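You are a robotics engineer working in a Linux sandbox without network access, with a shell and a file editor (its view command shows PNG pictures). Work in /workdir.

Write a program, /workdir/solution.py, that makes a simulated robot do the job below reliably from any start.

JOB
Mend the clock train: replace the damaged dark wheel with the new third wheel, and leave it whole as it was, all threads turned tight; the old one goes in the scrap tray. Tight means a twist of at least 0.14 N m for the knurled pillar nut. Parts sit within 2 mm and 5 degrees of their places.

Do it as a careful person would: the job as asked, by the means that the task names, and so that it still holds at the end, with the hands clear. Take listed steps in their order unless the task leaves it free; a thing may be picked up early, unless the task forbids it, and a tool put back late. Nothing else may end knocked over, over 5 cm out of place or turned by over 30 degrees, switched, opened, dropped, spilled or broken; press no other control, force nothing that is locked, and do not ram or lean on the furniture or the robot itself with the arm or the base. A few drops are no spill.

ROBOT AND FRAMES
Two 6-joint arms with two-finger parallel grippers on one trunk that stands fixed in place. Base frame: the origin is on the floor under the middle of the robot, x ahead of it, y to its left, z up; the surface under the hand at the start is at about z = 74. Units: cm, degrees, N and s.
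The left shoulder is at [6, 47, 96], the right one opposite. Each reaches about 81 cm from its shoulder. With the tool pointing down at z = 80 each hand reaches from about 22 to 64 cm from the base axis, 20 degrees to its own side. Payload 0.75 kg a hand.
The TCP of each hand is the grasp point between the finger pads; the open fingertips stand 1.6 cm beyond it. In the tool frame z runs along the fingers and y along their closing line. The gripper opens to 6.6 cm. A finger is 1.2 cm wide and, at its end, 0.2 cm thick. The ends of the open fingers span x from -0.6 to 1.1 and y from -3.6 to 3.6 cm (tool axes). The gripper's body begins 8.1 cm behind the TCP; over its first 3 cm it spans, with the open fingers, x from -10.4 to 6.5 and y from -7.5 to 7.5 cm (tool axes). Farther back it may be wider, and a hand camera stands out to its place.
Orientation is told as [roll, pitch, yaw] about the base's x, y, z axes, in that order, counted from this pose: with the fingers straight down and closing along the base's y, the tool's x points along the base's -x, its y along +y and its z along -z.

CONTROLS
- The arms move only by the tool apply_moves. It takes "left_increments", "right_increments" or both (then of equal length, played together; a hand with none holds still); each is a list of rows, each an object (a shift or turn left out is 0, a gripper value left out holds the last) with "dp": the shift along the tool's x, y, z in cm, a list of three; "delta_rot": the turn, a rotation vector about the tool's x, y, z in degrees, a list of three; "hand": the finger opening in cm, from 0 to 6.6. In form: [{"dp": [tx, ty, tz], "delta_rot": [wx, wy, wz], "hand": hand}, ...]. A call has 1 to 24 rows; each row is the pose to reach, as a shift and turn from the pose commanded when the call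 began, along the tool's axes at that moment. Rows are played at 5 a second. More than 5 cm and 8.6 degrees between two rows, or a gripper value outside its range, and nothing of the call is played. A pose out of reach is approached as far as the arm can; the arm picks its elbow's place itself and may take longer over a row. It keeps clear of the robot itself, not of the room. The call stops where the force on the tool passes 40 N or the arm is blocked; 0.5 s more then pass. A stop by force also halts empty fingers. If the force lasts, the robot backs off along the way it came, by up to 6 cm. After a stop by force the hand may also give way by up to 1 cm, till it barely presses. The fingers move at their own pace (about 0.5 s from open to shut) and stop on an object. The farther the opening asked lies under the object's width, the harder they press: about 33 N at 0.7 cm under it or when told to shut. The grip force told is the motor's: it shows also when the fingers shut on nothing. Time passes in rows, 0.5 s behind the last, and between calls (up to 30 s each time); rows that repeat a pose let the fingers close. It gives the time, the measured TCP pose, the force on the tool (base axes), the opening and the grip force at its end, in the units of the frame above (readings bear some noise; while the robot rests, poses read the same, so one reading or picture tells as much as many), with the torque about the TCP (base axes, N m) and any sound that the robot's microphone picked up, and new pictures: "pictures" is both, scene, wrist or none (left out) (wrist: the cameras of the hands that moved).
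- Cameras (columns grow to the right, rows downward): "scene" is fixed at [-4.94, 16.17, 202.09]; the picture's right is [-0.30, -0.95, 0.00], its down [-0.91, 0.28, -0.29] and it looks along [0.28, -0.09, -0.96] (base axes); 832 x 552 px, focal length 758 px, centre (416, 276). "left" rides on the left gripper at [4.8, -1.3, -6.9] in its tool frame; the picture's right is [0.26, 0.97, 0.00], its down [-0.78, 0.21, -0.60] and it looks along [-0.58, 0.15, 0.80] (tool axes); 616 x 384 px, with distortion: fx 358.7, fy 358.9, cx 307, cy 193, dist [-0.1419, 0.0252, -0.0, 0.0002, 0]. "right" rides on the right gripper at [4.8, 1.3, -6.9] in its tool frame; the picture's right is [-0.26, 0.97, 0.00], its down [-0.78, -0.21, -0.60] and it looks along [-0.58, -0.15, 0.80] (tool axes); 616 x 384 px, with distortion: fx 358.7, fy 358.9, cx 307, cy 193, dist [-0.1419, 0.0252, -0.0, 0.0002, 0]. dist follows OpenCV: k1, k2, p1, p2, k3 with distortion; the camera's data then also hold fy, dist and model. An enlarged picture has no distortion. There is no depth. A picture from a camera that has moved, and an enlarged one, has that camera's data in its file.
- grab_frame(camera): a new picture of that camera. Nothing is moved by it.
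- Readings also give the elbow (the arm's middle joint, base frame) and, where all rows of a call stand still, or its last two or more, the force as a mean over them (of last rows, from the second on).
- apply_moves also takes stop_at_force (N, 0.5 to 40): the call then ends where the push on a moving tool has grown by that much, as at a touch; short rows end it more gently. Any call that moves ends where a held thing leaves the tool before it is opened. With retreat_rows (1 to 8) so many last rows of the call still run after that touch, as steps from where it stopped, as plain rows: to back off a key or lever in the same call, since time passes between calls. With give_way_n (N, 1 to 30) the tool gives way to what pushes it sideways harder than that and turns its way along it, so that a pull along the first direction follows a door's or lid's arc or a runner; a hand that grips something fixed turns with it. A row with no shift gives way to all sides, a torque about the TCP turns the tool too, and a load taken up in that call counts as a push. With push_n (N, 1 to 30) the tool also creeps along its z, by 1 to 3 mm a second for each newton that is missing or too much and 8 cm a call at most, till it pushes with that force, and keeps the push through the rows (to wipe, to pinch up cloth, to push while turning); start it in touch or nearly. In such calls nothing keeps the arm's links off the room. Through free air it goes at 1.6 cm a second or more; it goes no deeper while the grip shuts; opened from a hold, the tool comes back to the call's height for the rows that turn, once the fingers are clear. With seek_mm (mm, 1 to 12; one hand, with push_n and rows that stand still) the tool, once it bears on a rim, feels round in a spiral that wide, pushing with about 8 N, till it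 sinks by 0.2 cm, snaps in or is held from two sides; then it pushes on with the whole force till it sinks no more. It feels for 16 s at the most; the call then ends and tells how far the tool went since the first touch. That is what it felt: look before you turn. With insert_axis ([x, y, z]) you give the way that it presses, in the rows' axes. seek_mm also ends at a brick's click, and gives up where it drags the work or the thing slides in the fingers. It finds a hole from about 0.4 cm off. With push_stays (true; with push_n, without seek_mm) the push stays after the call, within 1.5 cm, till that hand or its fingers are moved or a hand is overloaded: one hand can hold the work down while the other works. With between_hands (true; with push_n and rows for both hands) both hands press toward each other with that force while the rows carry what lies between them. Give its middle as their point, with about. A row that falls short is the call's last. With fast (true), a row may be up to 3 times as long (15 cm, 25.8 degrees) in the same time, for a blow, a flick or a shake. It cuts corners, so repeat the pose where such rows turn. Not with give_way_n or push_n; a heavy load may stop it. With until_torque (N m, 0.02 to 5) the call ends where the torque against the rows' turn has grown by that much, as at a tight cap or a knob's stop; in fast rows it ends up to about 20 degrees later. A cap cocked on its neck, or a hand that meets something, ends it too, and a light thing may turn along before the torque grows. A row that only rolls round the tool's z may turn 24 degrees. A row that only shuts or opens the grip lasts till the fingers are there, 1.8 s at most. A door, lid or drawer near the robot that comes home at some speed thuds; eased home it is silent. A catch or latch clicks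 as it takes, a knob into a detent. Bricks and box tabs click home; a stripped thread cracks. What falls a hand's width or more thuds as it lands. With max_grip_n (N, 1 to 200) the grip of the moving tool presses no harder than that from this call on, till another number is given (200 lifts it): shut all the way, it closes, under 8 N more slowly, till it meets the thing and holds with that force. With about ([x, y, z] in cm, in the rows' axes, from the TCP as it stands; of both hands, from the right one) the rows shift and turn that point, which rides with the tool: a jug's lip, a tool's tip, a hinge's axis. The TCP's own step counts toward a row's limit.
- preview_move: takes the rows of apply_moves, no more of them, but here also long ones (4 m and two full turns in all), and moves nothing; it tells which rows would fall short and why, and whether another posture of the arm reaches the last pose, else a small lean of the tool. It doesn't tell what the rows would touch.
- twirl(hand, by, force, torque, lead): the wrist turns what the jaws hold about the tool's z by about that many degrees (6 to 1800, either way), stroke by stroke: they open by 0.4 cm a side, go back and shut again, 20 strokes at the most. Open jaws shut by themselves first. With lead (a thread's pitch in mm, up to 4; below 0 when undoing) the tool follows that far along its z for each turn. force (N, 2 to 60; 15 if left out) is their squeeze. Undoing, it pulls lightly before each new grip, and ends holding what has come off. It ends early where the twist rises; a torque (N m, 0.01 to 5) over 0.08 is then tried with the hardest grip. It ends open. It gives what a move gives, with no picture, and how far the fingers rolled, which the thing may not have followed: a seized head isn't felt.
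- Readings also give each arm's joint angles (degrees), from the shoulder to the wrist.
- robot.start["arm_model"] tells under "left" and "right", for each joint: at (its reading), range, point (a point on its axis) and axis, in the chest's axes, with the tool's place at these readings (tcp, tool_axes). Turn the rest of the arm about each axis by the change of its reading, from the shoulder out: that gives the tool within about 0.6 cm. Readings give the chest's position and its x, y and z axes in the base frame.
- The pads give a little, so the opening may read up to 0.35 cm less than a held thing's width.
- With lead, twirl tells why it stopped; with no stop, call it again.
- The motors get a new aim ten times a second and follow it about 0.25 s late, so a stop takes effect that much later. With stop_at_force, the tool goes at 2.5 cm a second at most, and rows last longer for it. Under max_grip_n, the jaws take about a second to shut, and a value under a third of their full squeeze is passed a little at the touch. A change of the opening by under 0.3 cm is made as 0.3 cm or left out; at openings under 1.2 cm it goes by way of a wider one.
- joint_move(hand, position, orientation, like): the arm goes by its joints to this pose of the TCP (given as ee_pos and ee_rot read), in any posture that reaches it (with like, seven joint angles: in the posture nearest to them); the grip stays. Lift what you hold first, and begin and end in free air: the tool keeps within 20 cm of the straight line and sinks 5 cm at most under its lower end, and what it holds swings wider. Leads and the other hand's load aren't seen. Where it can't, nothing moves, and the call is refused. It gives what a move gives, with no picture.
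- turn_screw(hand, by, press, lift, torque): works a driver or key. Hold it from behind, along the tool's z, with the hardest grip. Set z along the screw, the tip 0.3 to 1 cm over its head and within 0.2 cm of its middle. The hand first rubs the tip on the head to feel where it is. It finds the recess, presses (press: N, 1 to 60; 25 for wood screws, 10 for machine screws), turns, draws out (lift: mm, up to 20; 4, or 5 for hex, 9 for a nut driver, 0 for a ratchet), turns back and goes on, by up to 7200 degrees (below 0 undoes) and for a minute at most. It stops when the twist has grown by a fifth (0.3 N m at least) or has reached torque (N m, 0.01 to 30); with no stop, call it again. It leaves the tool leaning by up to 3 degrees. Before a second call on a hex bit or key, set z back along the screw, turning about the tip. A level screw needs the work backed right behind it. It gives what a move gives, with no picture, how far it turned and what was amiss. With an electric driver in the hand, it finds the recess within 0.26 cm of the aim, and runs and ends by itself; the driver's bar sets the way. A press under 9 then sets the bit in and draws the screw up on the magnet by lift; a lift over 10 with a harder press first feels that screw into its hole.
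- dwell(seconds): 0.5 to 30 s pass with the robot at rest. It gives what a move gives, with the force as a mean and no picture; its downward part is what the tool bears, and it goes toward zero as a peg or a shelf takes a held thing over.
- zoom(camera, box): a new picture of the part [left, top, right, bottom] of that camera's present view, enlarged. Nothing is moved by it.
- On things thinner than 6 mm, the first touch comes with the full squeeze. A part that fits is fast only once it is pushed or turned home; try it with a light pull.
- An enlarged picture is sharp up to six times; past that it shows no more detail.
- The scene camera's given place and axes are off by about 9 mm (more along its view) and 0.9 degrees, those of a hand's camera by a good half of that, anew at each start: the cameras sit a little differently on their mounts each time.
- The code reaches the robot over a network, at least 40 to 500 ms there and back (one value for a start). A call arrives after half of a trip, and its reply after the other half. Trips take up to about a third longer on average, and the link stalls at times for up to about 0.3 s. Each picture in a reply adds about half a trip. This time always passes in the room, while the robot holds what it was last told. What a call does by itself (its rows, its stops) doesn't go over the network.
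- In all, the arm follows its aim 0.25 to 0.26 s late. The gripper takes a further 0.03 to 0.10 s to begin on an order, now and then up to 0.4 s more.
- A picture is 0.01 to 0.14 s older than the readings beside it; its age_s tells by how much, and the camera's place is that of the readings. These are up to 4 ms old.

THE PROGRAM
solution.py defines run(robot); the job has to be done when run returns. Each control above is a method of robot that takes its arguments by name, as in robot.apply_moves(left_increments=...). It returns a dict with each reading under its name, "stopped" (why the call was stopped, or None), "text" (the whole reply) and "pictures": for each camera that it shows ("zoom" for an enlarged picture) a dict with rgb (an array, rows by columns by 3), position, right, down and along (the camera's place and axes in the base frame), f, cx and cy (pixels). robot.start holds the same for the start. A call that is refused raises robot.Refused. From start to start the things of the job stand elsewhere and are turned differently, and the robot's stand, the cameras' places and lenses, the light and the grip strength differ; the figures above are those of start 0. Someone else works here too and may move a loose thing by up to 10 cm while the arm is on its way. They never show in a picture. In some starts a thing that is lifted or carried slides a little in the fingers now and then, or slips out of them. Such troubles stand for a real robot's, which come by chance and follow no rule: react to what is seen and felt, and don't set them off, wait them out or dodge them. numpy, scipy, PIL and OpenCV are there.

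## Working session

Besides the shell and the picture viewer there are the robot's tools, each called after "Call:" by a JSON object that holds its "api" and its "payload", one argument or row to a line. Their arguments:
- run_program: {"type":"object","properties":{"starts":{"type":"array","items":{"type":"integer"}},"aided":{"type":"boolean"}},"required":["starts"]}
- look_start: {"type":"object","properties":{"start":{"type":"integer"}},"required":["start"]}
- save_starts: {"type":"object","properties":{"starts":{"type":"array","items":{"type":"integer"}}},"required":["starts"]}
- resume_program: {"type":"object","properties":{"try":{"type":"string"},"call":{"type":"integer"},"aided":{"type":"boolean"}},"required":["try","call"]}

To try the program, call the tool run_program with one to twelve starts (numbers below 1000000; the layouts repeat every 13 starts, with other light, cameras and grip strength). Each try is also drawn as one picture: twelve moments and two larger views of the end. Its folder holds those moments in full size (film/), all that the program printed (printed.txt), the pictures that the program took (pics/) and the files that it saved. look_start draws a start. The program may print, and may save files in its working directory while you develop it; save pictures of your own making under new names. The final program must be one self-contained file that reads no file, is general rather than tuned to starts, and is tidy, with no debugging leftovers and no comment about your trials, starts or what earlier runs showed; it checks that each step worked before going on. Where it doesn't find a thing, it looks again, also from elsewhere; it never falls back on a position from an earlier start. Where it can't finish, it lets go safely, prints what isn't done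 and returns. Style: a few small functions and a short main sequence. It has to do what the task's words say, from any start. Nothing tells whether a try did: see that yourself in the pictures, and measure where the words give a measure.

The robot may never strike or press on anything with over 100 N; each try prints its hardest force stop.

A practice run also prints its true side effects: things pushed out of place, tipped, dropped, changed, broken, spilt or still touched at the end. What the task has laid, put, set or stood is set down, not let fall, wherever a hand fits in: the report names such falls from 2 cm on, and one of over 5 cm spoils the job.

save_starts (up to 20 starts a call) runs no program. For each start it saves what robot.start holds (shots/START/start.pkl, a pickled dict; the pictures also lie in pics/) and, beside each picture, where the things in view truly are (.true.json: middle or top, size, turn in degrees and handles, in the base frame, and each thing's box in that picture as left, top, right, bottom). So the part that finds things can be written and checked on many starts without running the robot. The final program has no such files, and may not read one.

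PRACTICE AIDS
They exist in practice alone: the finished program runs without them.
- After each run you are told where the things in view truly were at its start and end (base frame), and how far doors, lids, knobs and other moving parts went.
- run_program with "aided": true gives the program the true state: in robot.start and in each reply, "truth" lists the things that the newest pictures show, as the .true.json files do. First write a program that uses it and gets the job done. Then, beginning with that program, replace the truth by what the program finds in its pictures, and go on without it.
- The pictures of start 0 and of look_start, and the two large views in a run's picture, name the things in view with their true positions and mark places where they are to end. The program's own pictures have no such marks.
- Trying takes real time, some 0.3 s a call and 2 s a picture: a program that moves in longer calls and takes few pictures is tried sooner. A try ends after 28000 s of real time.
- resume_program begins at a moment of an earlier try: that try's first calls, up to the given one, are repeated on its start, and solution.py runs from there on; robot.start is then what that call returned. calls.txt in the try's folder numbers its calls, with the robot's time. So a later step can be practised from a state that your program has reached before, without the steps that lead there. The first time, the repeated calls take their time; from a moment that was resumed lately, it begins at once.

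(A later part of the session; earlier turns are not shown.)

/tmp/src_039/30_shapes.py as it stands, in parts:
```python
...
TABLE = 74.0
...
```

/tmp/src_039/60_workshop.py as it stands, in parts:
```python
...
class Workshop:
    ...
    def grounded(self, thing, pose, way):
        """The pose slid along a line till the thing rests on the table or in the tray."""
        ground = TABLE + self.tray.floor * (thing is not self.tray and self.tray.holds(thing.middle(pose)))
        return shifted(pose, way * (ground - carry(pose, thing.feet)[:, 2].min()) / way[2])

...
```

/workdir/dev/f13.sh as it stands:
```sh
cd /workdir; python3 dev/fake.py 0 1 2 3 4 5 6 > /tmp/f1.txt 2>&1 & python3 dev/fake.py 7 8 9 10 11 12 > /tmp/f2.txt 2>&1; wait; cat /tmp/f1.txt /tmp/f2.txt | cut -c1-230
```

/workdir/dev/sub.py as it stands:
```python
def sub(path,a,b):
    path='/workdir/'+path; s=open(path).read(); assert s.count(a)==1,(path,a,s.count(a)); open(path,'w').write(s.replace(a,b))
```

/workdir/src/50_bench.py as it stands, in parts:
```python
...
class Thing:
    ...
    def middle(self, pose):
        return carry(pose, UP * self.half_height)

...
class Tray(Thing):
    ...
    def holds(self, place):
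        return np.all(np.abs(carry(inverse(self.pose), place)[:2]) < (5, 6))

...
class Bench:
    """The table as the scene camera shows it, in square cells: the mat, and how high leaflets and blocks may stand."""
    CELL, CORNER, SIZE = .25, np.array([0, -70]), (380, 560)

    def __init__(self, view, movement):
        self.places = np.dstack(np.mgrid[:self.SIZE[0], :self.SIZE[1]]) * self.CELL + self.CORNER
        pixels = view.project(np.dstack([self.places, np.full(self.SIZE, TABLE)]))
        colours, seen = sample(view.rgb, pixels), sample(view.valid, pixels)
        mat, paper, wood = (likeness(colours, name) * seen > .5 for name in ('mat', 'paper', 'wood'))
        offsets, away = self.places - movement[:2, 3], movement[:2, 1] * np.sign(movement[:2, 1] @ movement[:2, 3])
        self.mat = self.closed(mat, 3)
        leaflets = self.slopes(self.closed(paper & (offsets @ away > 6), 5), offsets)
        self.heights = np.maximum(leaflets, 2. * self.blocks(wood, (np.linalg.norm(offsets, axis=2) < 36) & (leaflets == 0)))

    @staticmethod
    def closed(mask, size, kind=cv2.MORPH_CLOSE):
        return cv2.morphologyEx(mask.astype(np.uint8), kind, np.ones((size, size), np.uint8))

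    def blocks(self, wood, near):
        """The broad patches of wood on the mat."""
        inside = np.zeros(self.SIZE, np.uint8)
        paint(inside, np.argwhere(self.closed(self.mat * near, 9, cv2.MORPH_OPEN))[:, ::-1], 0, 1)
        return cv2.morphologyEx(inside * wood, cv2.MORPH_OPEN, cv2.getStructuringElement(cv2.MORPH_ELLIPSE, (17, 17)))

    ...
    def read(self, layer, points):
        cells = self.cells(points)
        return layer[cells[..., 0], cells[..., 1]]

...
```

```bash
cd /workdir && for s in 102 105 108 111 109; do echo "--- $s"; grep -E '^(DROP.*nut|   found|Stopped|CRASH|==)' runs/042_start$s/log.txt | sed -e 's/ pillar nut//; s/ base .*//; s/  */ /g; s/(\[[-0-9., ]*82.7\], 0),*//' | cut -c1-130 | awk '/^==/{printf "\n%s ", $2; next}/^DROP/{printf "\n  "}{printf "%s", $0}' | head -24; echo; done
```

```text
--- 102

take_out 
  DROP first from [-12. -2.48 13.58] truth [([-14.5, -1.6, 0.7], 0), ([8.7, -0.0, 8.7], 0)] found False [-14.45 -1.61 0.7 ] tilt 0
  DROP first from [-20.68 -8.93 13.45] truth [([-18.7, -6.5, 2.7], 0), ([8.7, -0.0, 8.7], 0)] found False [-19.37 -5.99 0.7 ] tilt 0
  DROP first from natural truth [([-18.7, -6.5, 2.7], 0), ([8.7, -0.0, 8.7], 0)] found False [-19.37 -5.98 0.7 ] tilt 0Stopped the first lies out of reach
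--- 105

take_out 
  DROP first from [-16.91 10.46 4.75] truth [([-17.4, 10.2, 0.7], 0), ([8.7, -0.0, 8.7], 0)] found False [-17.38 10.22 0.7 ] tilt 0
  DROP first from [-17.15 10.29 4.87] truth [([-17.4, 10.2, 0.7], 0), ([8.7, -0.0, 8.7], 0)] found False [-17.37 10.22 0.7 ] tilt 0
take_out 
  DROP second from [15.86 10.11 9.68] truth [([-16.8, 10.5, 0.7], 0), ([15.5, 9.9, 0.7], 0)] found False [15.46 9.9 0.7 ] tilt 0
take_out 
  DROP first from [-17.04 10.39 4.72] truth [([-16.9, 10.5, 0.7], 0), ([15.5, 10.7, 0.7], 0)] found False [-16.91 10.47 0.7 ] tilt 0
  DROP first from [-17.14 10.26 2.91] truth [([-17.0, 10.2, 0.7], 0), ([15.5, 10.7, 0.7], 0)] found False [-17.04 10.23 0.7 ] tilt 0
take_out 
  DROP second from [16.05 10.09 4.68] truth [([-17.0, 10.3, 0.7], 0), ([15.3, 10.9, 0.7], 0)] found False [15.29 10.84 0.7 ] tilt 0
  DROP second from [15.37 10.94 2.46] truth [([-17.0, 10.3, 0.7], 0), ([15.4, 10.7, 0.7], 0)] found False [15.39 10.64 0.7 ] tilt 0
take_out 
  DROP first from [-17.05 10.5 3.33] truth [([-17.0, 10.3, 0.7], 0), ([15.7, 10.3, 0.7], 0)] found False [-17.02 10.3 0.7 ] tilt 0
  DROP first from [-17.14 10.27 2.74] truth [([-17.0, 10.4, 0.7], 0), ([15.7, 10.3, 0.7], 0)] found False [-16.98 10.39 0.7 ] tilt 0
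take_out 
  DROP second from [15.92 10.37 2.59] truth [([-16.9, 10.4, 0.7], 0), ([15.8, 10.3, 0.7], 0)] found False [15.79 10.25 0.7 ] tilt 0
  DROP second from [15.99 10.15 4.55] truth [([-16.9, 10.4, 0.7], 0), ([15.9, 10.2, 0.7], 0)] found False [15.96 10.15 0.7 ] tilt 0
--- 108

take_out 
  DROP first from [-9.78 2.23 12.79] truth [([-122.6, 17.5, 1.1], 90), ([8.7, 0.0, 8.7], 0)] found False [ 7.73 21.96 0.7 ] tilt 0
  DROP first from natural truth [([8.7, 0.0, 8.7], 0)] found True [-8.7 0. 9.3] tilt 0
  DROP first from natural truth [([8.7, 0.0, 8.7], 0)] found True [-8.7 0. 9.3] tilt 0Stopped the first could not be picked up
--- 111

take_out 
  DROP first from [13.02 -9.27 4.7 ] truth [([13.6, -9.3, 0.7], 0), ([8.6, -0.0, 8.7], 0)] found False [13.64 -9.37 0.7 ] tilt 0
  DROP first from [14.63 -9.75 3.35] truth [([13.4, -9.3, 0.7], 0), ([8.6, -0.0, 8.7], 0)] found False [13.37 -9.25 0.7 ] tilt 0
take_out 
  DROP second from [ 20.7 -10.15 3.11] truth [([15.2, -19.3, 0.7], 0), ([20.4, -10.1, 0.7], 0)] found False [ 20.45 -10.11 0.7 ] tilt 0
  DROP second from [ 20.06 -10.1 4.58] truth [([15.2, -19.3, 0.7], 0), ([20.2, -10.3, 0.7], 0)] found False [ 20.15 -10.23 0.7 ] tilt 0
take_out 
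  DROP first from [ 15.31 -19.51 7.53] truth [([15.2, -19.4, 0.7], 0), ([20.4, -10.2, 0.7], 0)] found False [ 15.18 -19.46 0.7 ] tilt 0
  DROP first from [ 15.25 -17.12 12.47] truth [([15.8, -17.2, 1.1], 90), ([20.4, -10.2, 0.7], 0)] found False [ 15.69 -17.29 1.08] tilt 90
take_out 
  DROP second from [ 20.46 -10.32 2.4 ] truth [([6.1, -10.5, 0.7], 0), ([20.4, -10.2, 0.7], 0)] found False [ 20.32 -10.26 0.7 ] tilt 0
  DROP second from [ 20.39 -10.31 7.67] truth [([6.1, -10.5, 0.7], 0), ([20.3, -10.3, 0.7], 0)] found False [ 20.3 -10.32 0.7 ] tilt 0
take_out 
  DROP first from [ 6.56 -10.39 9.96] truth [([6.5, -10.3, 0.7], 0), ([16.3, -10.0, 0.7], 0)] found False [ 6.54 -10.37 0.7 ] tilt 0
  DROP first from [ 6.87 -10.27 7.23] truth [([6.6, -10.4, 0.7], 0), ([16.3, -10.0, 0.7], 0)] found False [ 6.62 -10.38 0.7 ] tilt 0
take_out 
  DROP second from [ 16.37 -10.18 4.63] truth [([3.7, -12.4, 0.7], 0), ([16.3, -10.1, 0.7], 0)] found False [ 16.31 -10.19 0.7 ] tilt 0
  DROP second from [ 16.42 -10.17 4.53] truth [([3.7, -12.4, 0.7], 0), ([16.3, -10.3, 0.7], 0)] found False [ 16.32 -10.26 0.7 ] tilt 0
--- 109

take_out 
  DROP first from natural truth [([-24.3, 11.3, 0.7], 0), ([8.7, 0.0, 8.7], 0)] found False [-24.07 11.07 0.7 ] tilt 0
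take_out 
take_out  found True [0. 0. 7.8] tilt 0
fit  found False [-1.01 -9.83 0.2 ] tilt 0
take_out  found False [ -0.53 -10.61 0.2 ] tilt 0
fit  found False [-1.24 -9.44 0.2 ] tilt 0
take_out  found False [-0.59 -9.66 0.2 ] tilt 0
fit  found False [-1.06 10.72 0.2 ] tilt 0
```

```bash
cd /workdir
cat src/20_vision.py | sed -n 95,305p; cat src/30_shapes.py
```

```text
    warm, yellow, light = red - green - .03, green - blue - .04, rgb.max(-1)
    tint = np.hypot(warm, yellow)
    if material == 'mat':
        return ramp(warm, -.06, -.16)
    if material == 'wood':
        return ramp(warm, -.1, .05)
    if material == 'red':
        return ramp(warm, .45, .65) * ramp(yellow, .45, .3)
    if material == 'brass':
        glare = ramp(light, 195, 225) * ramp(warm, .17, .1) * ramp(yellow, .13, .22)
        return np.maximum(ramp(yellow, .36, .55) * ramp(light, 35, 60), glare)
    if material == 'bright':
        return np.maximum(likeness(rgb, 'brass'), ramp(rgb[..., :2].min(-1), 200, 230))
    if material == 'dark':
        return ramp(warm, -.02, .08) * ramp(warm, .65, .45) * ramp(light, 150, 110)
    if material == 'paper':
        return ramp(tint, .3, .16) * ramp(light, 120, 150)
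    if material == 'steel':
        return ramp(tint, .3, .16) * ramp(warm, -.17, -.09) * ramp(light, 55, 95)
    if material == 'arbor':
        return ramp(warm, -.19, -.09) * ramp(warm, .6, .4) * ramp(yellow, .26, .14) * ramp(light, 40, 60)
    return ramp(tint, .22, .12) * ramp(light, 125, 85)


class Shape:
    """Convex solids, each a material and its corners. A solid hides those before it in the list.

    One with the material None only hides.
    """

    def __init__(self, solids):
        self.solids = solids
        self.points = np.vstack([corners for _, corners in solids])
        self.ends = np.cumsum([0] + [len(corners) for _, corners in solids])

    def __add__(self, other):
        return Shape(self.solids + other.solids)

    def moved(self, pose):
        return Shape([(material, carry(pose, corners)) for material, corners in self.solids])


def paint(mask, pixels, margin, value):
    hull = cv2.convexHull(pixels.clip(-5000, 5000).round().astype(np.int32))
    cv2.fillConvexPoly(mask, hull, value)
    if margin:
        cv2.polylines(mask, [hull], True, value, 2 * margin)


class Outline:
    """Probes along the visible outline of a shape whose corners appear at the given pixels."""

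    def __init__(self, valid, shape, pixels, spacing=4):
        free = valid.copy()
        rows, self.materials = [np.zeros((0, 4))], [material for material, _ in shape.solids]
        for index in reversed(range(len(shape.solids))):
            own = pixels[shape.ends[index]:shape.ends[index + 1]]
            if self.materials[index]:
                rows.append(self.probes(own, shape.ends[index], index, free, spacing))
            paint(free, own, int(spacing > 3) * 2, 0)
        rows = np.vstack(rows)
        self.first, self.second, self.solid = rows[:, :3].astype(int).T
        self.share = rows[:, 3:]
        along = pixels[self.second] - pixels[self.first]
        self.along = along / np.linalg.norm(along, axis=1, keepdims=True)
        self.normal = self.along[:, ::-1] * [1, -1]

    @staticmethod
    def probes(own, offset, index, free, spacing):
        first = cv2.convexHull(own.astype(np.float32), returnPoints=False)[:, 0]
        second = np.roll(first, -1)
        run = np.r_[0, np.cumsum(np.linalg.norm(own[second] - own[first], axis=1))]
        steps = np.linspace(0, run[-1], int(np.clip(run[-1] / spacing, 16, 1500)), endpoint=False)
        side = np.searchsorted(run, steps, 'right').clip(1, len(first)) - 1
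        share = (steps - run[side]) / np.maximum(np.diff(run)[side], 1e-9)
        at = own[first[side]] + share[:, None] * (own[second[side]] - own[first[side]])
        rows = np.c_[first[side] + offset, second[side] + offset, np.full(len(side), index), share]
        return rows[sample(free, at) > 0]

    def at(self, pixels):
        return pixels[self.first] * (1 - self.share) + pixels[self.second] * self.share

    def likeness(self, colours):
        """For colours in rows, one row a probe: their likeness to that probe's material."""
        result = np.zeros(colours.shape[:-1])
        for index in np.unique(self.solid):
            result[self.solid == index] = likeness(colours[self.solid == index], self.materials[index])
        return result


def find_edges(view, outline, pixels, reach):
    """For each probe, the best edge within reach along its normal, and how sure it is.

    Colours are averaged along the edge in favour of the material, so that a row of teeth reads as its tips.
    """
    at = outline.at(pixels)
    steps = np.arange(-reach - 3, reach + 4)
    line = at[:, None] + steps[:, None] * outline.normal[:, None]
    strip = sample(view.rgb, line[:, :, None] + np.arange(-4.5, 5, 1.5)[:, None] * outline.along[:, None, None])
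    weights = (outline.likeness(strip) ** 2 + .03) * [.2, .3, .6, 1, .6, .3, .2]
    colours = np.sum(strip * weights[..., None], 2) / weights.sum(2)[..., None]
    like = outline.likeness(colours)
    slope = np.linalg.norm(colours[:, 2:] - colours[:, :-2], axis=2) / (colours[:, 1:-1].max(2) + 60)
    inner, outer = np.maximum(like[:, :-6], like[:, 1:-5]), np.minimum(like[:, 6:], like[:, 5:-1])
    peak = (slope[:, 2:-2] >= slope[:, 1:-3]) & (slope[:, 2:-2] >= slope[:, 3:-1])
    score = np.minimum(slope[:, 2:-2], .4) * peak * (inner - outer).clip(0) * sample(view.valid, line[:, 6:])
    best = np.argmax(score * (1 - .5 * (steps[3:-3] / reach) ** 2), 1)
    row = np.arange(len(at))
    before, here, after = (slope[row, best + k] for k in (1, 2, 3))
    fine = ((before - after) / np.minimum(2 * (before + after - 2 * here), -1e-6)).clip(-.5, .5)
    return at + (best - reach + fine)[:, None] * outline.normal, ramp(score[row, best], .01, .08)


class Fit:
    """Fits parameters to outlines. Each term is (view, shape, its corners in the camera's frame by parameters).

    spread is how far each parameter may lie from 0. After the fit, support is the share of the outline
    that lies on edges, count their number and doubt the parameters' covariance.
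    """

    def __init__(self, terms, spread, start=None, reaches=(10, 6, 3, 3)):
        self.terms, self.spread = terms, np.asarray(spread, float)
        self.x = np.zeros(len(spread)) if start is None else np.array(start, float)
        for reach in reaches:
            self.matches = [self.match(term, reach) for term in terms]
            self.solve(max(.7, reach / 5))
        sure = np.concatenate([sure for _, _, sure in self.matches])
        self.count = float(np.sum(sure * (np.abs(self.misses(self.x)) < 1.5)))
        self.support = self.count / max(len(sure), 1)
        self.merit = self.count * self.support

    def match(self, term, reach):
        view, shape, corners = term
        pixels = view.pixels(corners(self.x))
        outline = Outline(cv2.erode(view.valid, np.ones((5, 5), np.uint8), borderValue=0), shape, pixels)
        return (outline, *find_edges(view, outline, pixels, reach))

    def misses(self, x):
        return np.concatenate([np.sum((outline.at(view.pixels(corners(x))) - edges) * outline.normal, 1)
                               for (view, _, corners), (outline, edges, _) in zip(self.terms, self.matches)])

    def solve(self, tolerance):
        sure = np.concatenate([sure for _, _, sure in self.matches])
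        prior, misses = np.diag(self.spread ** -2), self.misses(self.x)
        slopes = np.array([(self.misses(self.x + step) - misses) / 1e-4 for step in np.eye(len(self.x)) * 1e-4]).T
        for _ in range(6):
            weighted = slopes.T * (.15 * sure / (1 + (misses / tolerance) ** 2) / tolerance ** 2)
            self.doubt = np.linalg.inv(weighted @ slopes + prior)
            self.x = self.x - self.doubt @ (weighted @ misses + prior @ self.x)
            misses = self.misses(self.x)


def best_slide(view, shape, pixels, reach, step):
    """The slide across the picture that lays a shape's outline best on its materials' borders, and its score."""
    outline = Outline(np.ones_like(view.valid), shape, pixels, spacing=2 * step)
    span = int(reach / step)
    score = np.zeros((2 * span + 1, 2 * span + 1), np.float32)
    ways = np.round(bearing(outline.normal.T) / 45).astype(int) % 8
    for (x, y), way, solid in zip((outline.at(pixels) / step).round().astype(int) - span, ways, outline.solid):
        patch = view.contrast(outline.materials[solid], step)[way, max(y, 0):y + 2 * span + 1, max(x, 0):x + 2 * span + 1]
        score[max(-y, 0):, max(-x, 0):][:len(patch), :patch.shape[1]] += patch
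    score = cv2.GaussianBlur(score, (3, 3), .7) / (len(ways) + 10)
    return (np.array(np.unravel_index(score.argmax(), score.shape)[::-1]) - span) * step, score.max()


def as_seen(shape_from, pose, eye):
    """A thing's shape as it looks from a point. shape_from takes that point and the way up, in the thing's frame."""
    return shape_from(carry(inverse(pose), eye), pose[2, :3])


def slide_along_table(view, shape_from, pose, reach):
    """Slides a thing by up to reach cm to where the view shows it best: its score, and its pose there."""
    shape = as_seen(shape_from, pose, view.pose[:3, 3]).moved(pose)
    middle = shape.points.mean(0)
    scale = view.f / max(carry(inverse(view.pose), middle)[2], 5)
    slide, score = best_slide(view, shape, view.project(shape.points), reach * scale, int(.17 * scale + .5) or 1)
    ray = view.ray(view.project(middle) + slide)
    return score, shifted(pose, view.pose[:3, 3] + ray * (middle[2] - view.pose[2, 3]) / ray[2] - middle)


def refine(view, shape_from, pose, pivot, spread, reaches=(8, 5, 3, 3)):
    """Fits a thing's pose, which may change by spread along and about the axes of the pose pivot."""
    shape = as_seen(shape_from, pose, view.pose[:3, 3])
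    before, after = inverse(view.pose) @ pivot, inverse(pivot) @ pose
    points = carry(after, shape.points)
    fit = Fit([(view, shape, lambda x: carry(before @ nudged(np.eye(4), x), points))], spread, reaches=reaches)
    fit.pose = pivot @ nudged(np.eye(4), fit.x) @ after
    return fit


def between_pads(view, shape_from, pose, tool, tilts):
    """The pose of a held thing, which may have slid and tilted between the pads, or None."""
    pads = tool @ frame(position=FINGERTIP - UP * .4)
    fits = [refine(view, shape_from, swung(pose, pads[:3, 3], pads[:3, 1] * tilt), pads, [.3, .05, .3, 1.2, 8, 1.2],
                   (14, 9, 5, 3, 3)) for tilt in tilts]
    fit = max(fits, key=lambda each: each.merit)
    return fit.pose if fit.support > .4 and fit.merit > 15 else None


def candidates(view, shape_from, guesses, reach):
    """The guessed poses, each slid to its best place, the likeliest first."""
    slid = [slide_along_table(view, shape_from, pose, reach) for pose in guesses]
    return [pose for _, pose in sorted(slid, key=lambda each: -each[0])]


def locate(view, shape_from, guesses, reach, spread):
    """The best fit of a thing within reach of a guessed pose. The guesses are listed rest by rest, the usual first."""
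    middle = shape_from(UP * 50, UP).points.mean(0)
    fits = [(refine(view, shape_from, pose, frame(position=carry(pose, middle)), spread, (12, 8, 5, 3, 3)), rank)
            for rank, poses in enumerate(guesses) for pose in candidates(view, shape_from, poses, reach)[:4 if rank == 0 else 2]]
    return max(fits, key=lambda each: each[0].merit * (.75 if each[1] else 1))[0]


# ---------------------------------------------------------------- what the things look like
# The movement's frame: x along the train from the barrel to the escape wheel, z up from the table top.
# A loose part's frame has its origin in the middle of its underside (a wheel's: at its lower pivot's end).

TABLE = 74.0
PLATE_TOP, WHEEL_SEAT, BRIDGE_SEAT, NUT_SEAT, STUD_TOP = 2.2, 1.6, 7.6, 8.0, 8.95
PILLARS = (-8.7, 8.7)
ARBORS = {'barrel': -4.2, 'centre': -.476, 'third': 2.747, 'escape': 5.58}
DISCS = {'barrel': (3.1, .7, 2.5), 'centre': (2.6, 2.8, 3.05), 'third': (2.2, 3.5, 3.75), 'escape': (1.65, 4.2, 4.45)}
TEETH, OPENINGS = .24, {'third': 1.93, 'escape': 1.3}
CORNERS = [(a, b) for a in (-1, 1) for b in (-1, 1)]
FINGERTIP = np.array([.25, 0, 1.6])


def circle(radius, z, x=0., y=0., sides=24):
    around = np.linspace(0, 2 * np.pi, sides, endpoint=False)
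    return np.c_[x + radius * np.cos(around), y + radius * np.sin(around), np.full(sides, z)]


def cylinder(radius, low, high, x=0., y=0., sides=24):
    return np.vstack([circle(radius, z, x, y, sides) for z in (low, high)])


def slab(half_x, half_y, rounding, low, high):
    return np.vstack([cylinder(rounding, low, high, a * (half_x - rounding), b * (half_y - rounding))
                      for a, b in CORNERS])


def lattice(low, high, spacing=1.3):
    """Points that fill a box."""
    axes = [np.linspace(a, b, int(np.ceil((b - a) / spacing)) + 1) for a, b in zip(low, high)]
    return np.stack(np.meshgrid(*axes), -1).reshape(-1, 3)


GRIPPER_BODY = np.vstack([lattice((-3.5, -7.5, -12), (3.5, 7.5, -8), 2), lattice((-10.4, -2.6, -14), (-4, 2.6, -9.7), 2),
                          lattice((3.5, -2.8, -8.5), (6.5, 2.8, -6)), lattice((-4, -4, -24), (6, 4, -14), 4)])


@functools.cache
def finger_points(gap):
    """Points on both fingers, in the tool's frame."""
    points = []
    for z in np.r_[1.6:-2:-.4, -2:-8:-1]:
        low, high, thick = (np.interp(z, [-4.5, -1.4, 1.6], values)
                            for values in ([-2.3, -1.07, -.25], [2.2, 1.42, .75], [3, 1.33, .15]))
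        points += [(x, side * (gap / 2 + y), z) for x in np.linspace(low, high, 5)
                   for y in (0, thick / 2, thick) for side in (-1, 1)]
    return np.array(points)


def fingers_shape(gap):
    """The last 3 cm of both fingers, in the tool's frame; what lies behind only hides."""
    solids = []
    for side in (-1, 1):
        tip = [(x, y, 1.6) for x in (-.25, .75) for y in (0, .15)]
        rear = [(-1.07, .17, -1.4), (1.3, .17, -1.4), (-1.07, 1.33, -1.4), (1.42, 1.33, -1.4)]
        root = [(x, y, z) for x in (-1.3, 1.6) for y in (0, 1.7) for z in (-1.1, -2.5)]
        root += [(x, y, -4.5) for x in (-2.3, 2.2) for y in (0, 3)]
        for material, corners in (('black', tip + rear), (None, root)):
            solids.append((material, (np.array(corners) + [0, gap / 2, 0]) * [1, side, 1]))
    return Shape(solids)


def jewels_shape(*_):
    return Shape([('steel', circle(.38, .4, x)) for x in ARBORS.values()])


def bridge_shape():
    return Shape([('bright', slab(9.7, 1, .99, 0, .4))]) + jewels_shape()


def nut_shape(eye, up):
    """Only what faces up counts, since the rest mirrors the table."""
    collar, knurl = cylinder(.65, 0, .3), cylinder(1.08, .3, 1.4, sides=48)
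    if abs(up[2]) > .5:
        face, inner, hole = (1.4, 1.2, 1.4) if up[2] > 0 else (.3, .5, 0)
        top = [('steel', np.vstack([circle(1.02, face, sides=48), circle(1.05, inner, sides=48)]))]
        return Shape(([(None, collar)] + top if up[2] > 0 else top + [(None, collar)]) + [('no steel', circle(.325, hole))])
    face = circle(1.05, 1.4 if eye[2] > .85 else .3, sides=48)
    return Shape([('steel', knurl), ('no steel', face), (None, face[face[:, :2] @ eye[:2] < 0] * [1.1, 1.1, 1])])


def wheel_shape(name, material, eye):
    """A wheel as seen from a point: the nearer solids come last."""
    radius, low, high = DISCS[name]
    lower = [('arbor', cylinder(.15, 0, .6)), ('arbor', cylinder(.3, .6, low - .9)),
             ('arbor', cylinder(.47, low - .9, low - .2))]
    upper = [(None, cylinder(.5, high, high + .25)), ('arbor', cylinder(.3, high + .25, 6)),
             ('arbor', cylinder(.15, 6, 6.4))]
    disc, toward = [(material, cylinder(radius + TEETH, low, high, sides=48))], unit(eye - UP * low)
    if abs(toward[2]) > .35:
        opening = circle(OPENINGS[name], low, sides=48)
        opening[opening[:, :2] @ toward[:2] * toward[2] > 0, 2] = high
        disc.append(('no ' + material, opening))
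    return Shape(lower + disc + upper if toward[2] > 0 else upper[::-1] + disc + lower[::-1])


def movement_shape(fitted):
    """The movement with those of 'third', 'escape', 'bridge' and the nuts (named by their x) that are fitted."""
    solids = [('wood', slab(11.2, 5.48, .15, 0, 1))]
    solids += [('steel', circle(.36, 1.15, a * 10.4, b * 4.7)) for a, b in CORNERS]
    solids += [('brass', slab(10, 4.2, 1, 1.8, PLATE_TOP))]
    solids += [('steel', circle(.36, PLATE_TOP, a * 8.6, b * 3)) for a, b in CORNERS]
    wheels = [name for name in ARBORS if name in fitted | {'barrel', 'centre'}]
    solids += [('no brass', circle(.17, PLATE_TOP, ARBORS[name])) for name in ARBORS if name not in wheels]
    for name in wheels:
        radius, low, high = DISCS[name]
        solids += [(None, cylinder(radius + TEETH, WHEEL_SEAT + low, WHEEL_SEAT + high, ARBORS[name])),
                   (None, cylinder(.35, PLATE_TOP, 8.2, ARBORS[name]))]
    solids += [(None, cylinder(.7, PLATE_TOP, BRIDGE_SEAT, x)) for x in PILLARS]
    if 'bridge' in fitted:
        solids += bridge_shape().moved(frame(position=UP * BRIDGE_SEAT)).solids
    for x in PILLARS:
        stud = np.vstack([cylinder(.3, NUT_SEAT, STUD_TOP - .1, x), circle(.22, STUD_TOP, x)])
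        solids += [(None, cylinder(1.15, NUT_SEAT, 9.4, x)) if x in fitted else ('steel', stud)]
    return Shape(solids)
```

```bash
cd /workdir && cat > /tmp/e.py <<'EOF'
exec(open('dev/sub.py').read())
sub('src/50_bench.py','''        self.heights = np.maximum(leaflets, 2. * self.blocks(wood, (np.linalg.norm(offsets, axis=2) < 36) & (leaflets == 0)))
''','''        blocks = self.blocks(wood, (np.linalg.norm(offsets, axis=2) < 36) & (leaflets == 0))
        self.heights = np.maximum(leaflets, self.BLOCK * blocks)
        self.tops = self.BLOCK * self.closed(blocks, 7, cv2.MORPH_ERODE)
''')
sub('src/50_bench.py','CELL, CORNER, SIZE = .25, np.array([0, -70]), (380, 560)','CELL, CORNER, SIZE, BLOCK = .25, np.array([0, -70]), (380, 560), 2.')
sub('src/60_workshop.py','''        """The pose slid along a line till the thing rests on the table or in the tray."""
        ground = TABLE + self.tray.floor * (thing is not self.tray and self.tray.holds(thing.middle(pose)))
''','''        """The pose slid along a line till the thing rests on the table, in the tray or, if it fell, on a block."""
        place = thing.middle(pose)
        in_tray = thing is not self.tray and self.tray.holds(place)
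        ground = TABLE + (self.tray.floor if in_tray else thing.astray * self.bench.read(self.bench.tops, place))
''')
EOF
python3 /tmp/e.py; bash dev/f13.sh 2>&1 | cut -c1-200 | head -30; python3 dev/build.py dev/t_common.py dev/t11.py; python3 dev/fake.py t11 5 | cut -c1-100; cp -r src /tmp/src_043; cat dev/sum.py | head -30
```

```text
0 sim 623 calls 271 cpu 17 l85(-24,-12,-142) r91(16,-12,148) l29(1,-11,0) <esc 0.50 48,26 az90> l29(-23,10,141) -41 <new 1.25 48,17 az120> l58 l31 l32 r110 l110
1 sim 601 calls 257 cpu 16 l85(-17,10,-144) r90(16,10,-166) l29(1,-11,0) <esc 0.50 50,-19 az-75> r34(22,10,-86) -37 r31 r32 l37 r110 l109
2 sim 769 calls 351 cpu 14 r172(-2,-13,-34) r84(17,-15,-136) r24(4,-15,15) <esc 0.50 27,-18 az45> r25(22,-14,39) -35 <new 1.25 48,6 az-120> r65 r30 r33 r105 r192
3 sim 725 calls 331 cpu 13 r157(-4,-13,-40) r85(16,9,-168) r24(10,-14,-0) <esc 0.50 24,-19 az45> r26(24,-13,-0) -35 r30 r29 r32 r104 r199
4 sim 604 calls 258 cpu 16 l84(-16,9,-131) r89(17,-9,-152) l29(8,-12,-15) <esc 0.50 33,-19 az105> l29(24,-7,135) -44 l29 r35 l38 r110 l109
5 sim 582 calls 253 cpu 16 l86(-18,10,-150) r91(17,-12,156) r24(-1,-11,-0) <esc 0.50 24,-31 az14> r27(23,-14,10) -36 l28 r34 r32 r105 l110
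6 sim 603 calls 258 cpu 17 l85(-19,11,-159) r90(17,10,-168) l29(-5,-10,15) <esc 0.50 48,-4 az-90> r34(8,9,-141) -38 r30 r32 l37 r110 l109
7 sim 693 calls 297 cpu 15 r144(13,-10,-68) r84(20,-10,-150) r25(10,-15,-0) <esc 0.50 26,-22 az45> r26(24,-12,-0) -37 r36 r30 r32 r104 r172
8 sim 737 calls 315 cpu 15 r143(-10,-12,-54) r85(16,-14,178) r23(2,-11,-15) <esc 0.50 40,0 az165> r30(-4,-16,-161) -38 <new 0.50 50,8 az-150> r70 r36 r32 r104 r172
9 sim 718 calls 308 cpu 15 r158(15,-9,-65) r84(21,-8,-153) r24(-1,-16,-0) <esc 0.50 28,-13 az45> r26(14,-14,-0) -36 r39 r30 r32 r105 r182
10 sim 776 calls 353 cpu 14 r173(-3,-13,-36) r84(17,-14,-139) r24(4,-16,-0) <esc 0.50 26,-16 az45> r25(22,-13,-0) -35 <new 1.25 48,8 az-135> r73 r30 r32 r105 r191
11 sim 644 calls 270 cpu 18 l83(-17,-14,-116) r90(17,9,178) l29(1,-12,0) <esc 0.50 30,17 az45> l27(-12,-11,96) -39 l34 l30 l32 r110 l163
12 sim 608 calls 268 cpu 17 l85(-21,10,-144) r91(22,9,133) l28(1,-11,-0) <esc 0.50 26,17 az-75> l25(-14,-14,-24) -39 <new 1.25 26,28 az-0> l51 l29 l32 r110 l109

5 sim 582 calls 253 cpu 16 l86(-18,10,-150) r91(17,-12,156) r24(-1,-11,-0) <esc 0.50 24,-31 az14> r2
"""Short summary of a batch: python3 dev/sum.py RUN"""
import sys,glob,re
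for d in sorted(glob.glob(f'/workdir/runs/{int(sys.argv[1]):03d}_start*')):
    out=[]; L=open(d+'/log.txt').read().split('\n')
    for l in L:
        if l.startswith('== '): w=l.split(); out.append(f'\n  [{w[1][:4]} {w[2]} {float(w[-2]):.0f} {w[-1]}]' if w[2]=='first' and 'take' in w[1] or w[2]=='new' else f'[{w[1][:4]} {w[2]} {float(w[-2]):.0f}]')
        elif 'PECK' in l: out.append('p'+re.search(r'rise (\S+)',l)[1])
        elif l.startswith('   touch'): out.append('seek'+re.sub(r'\s+',' ',l.split('end ')[1].split(' stopped')[0]))
        elif 'gauge False' in l: out.append('g!')
        elif 'sight' in l and 'False' in l: out.append('s!')
        elif 'spot' in l and 'False' in l: out.append('o!')
        elif 'tighten' in l: out.append('T' if 'True' in l else 'T!')
        elif l.startswith('   pull'): out.append('off' if 'True' in l else 'held')
        elif 'heard' in l: out.append('<'+l.split('heard: ')[1].split('|')[0].strip()+'>')
        elif l.startswith(('Trying','Stopped','CRASH')): out.append('**'+l[:110]+'**')
    print(d.split('/')[-1],*out)
```

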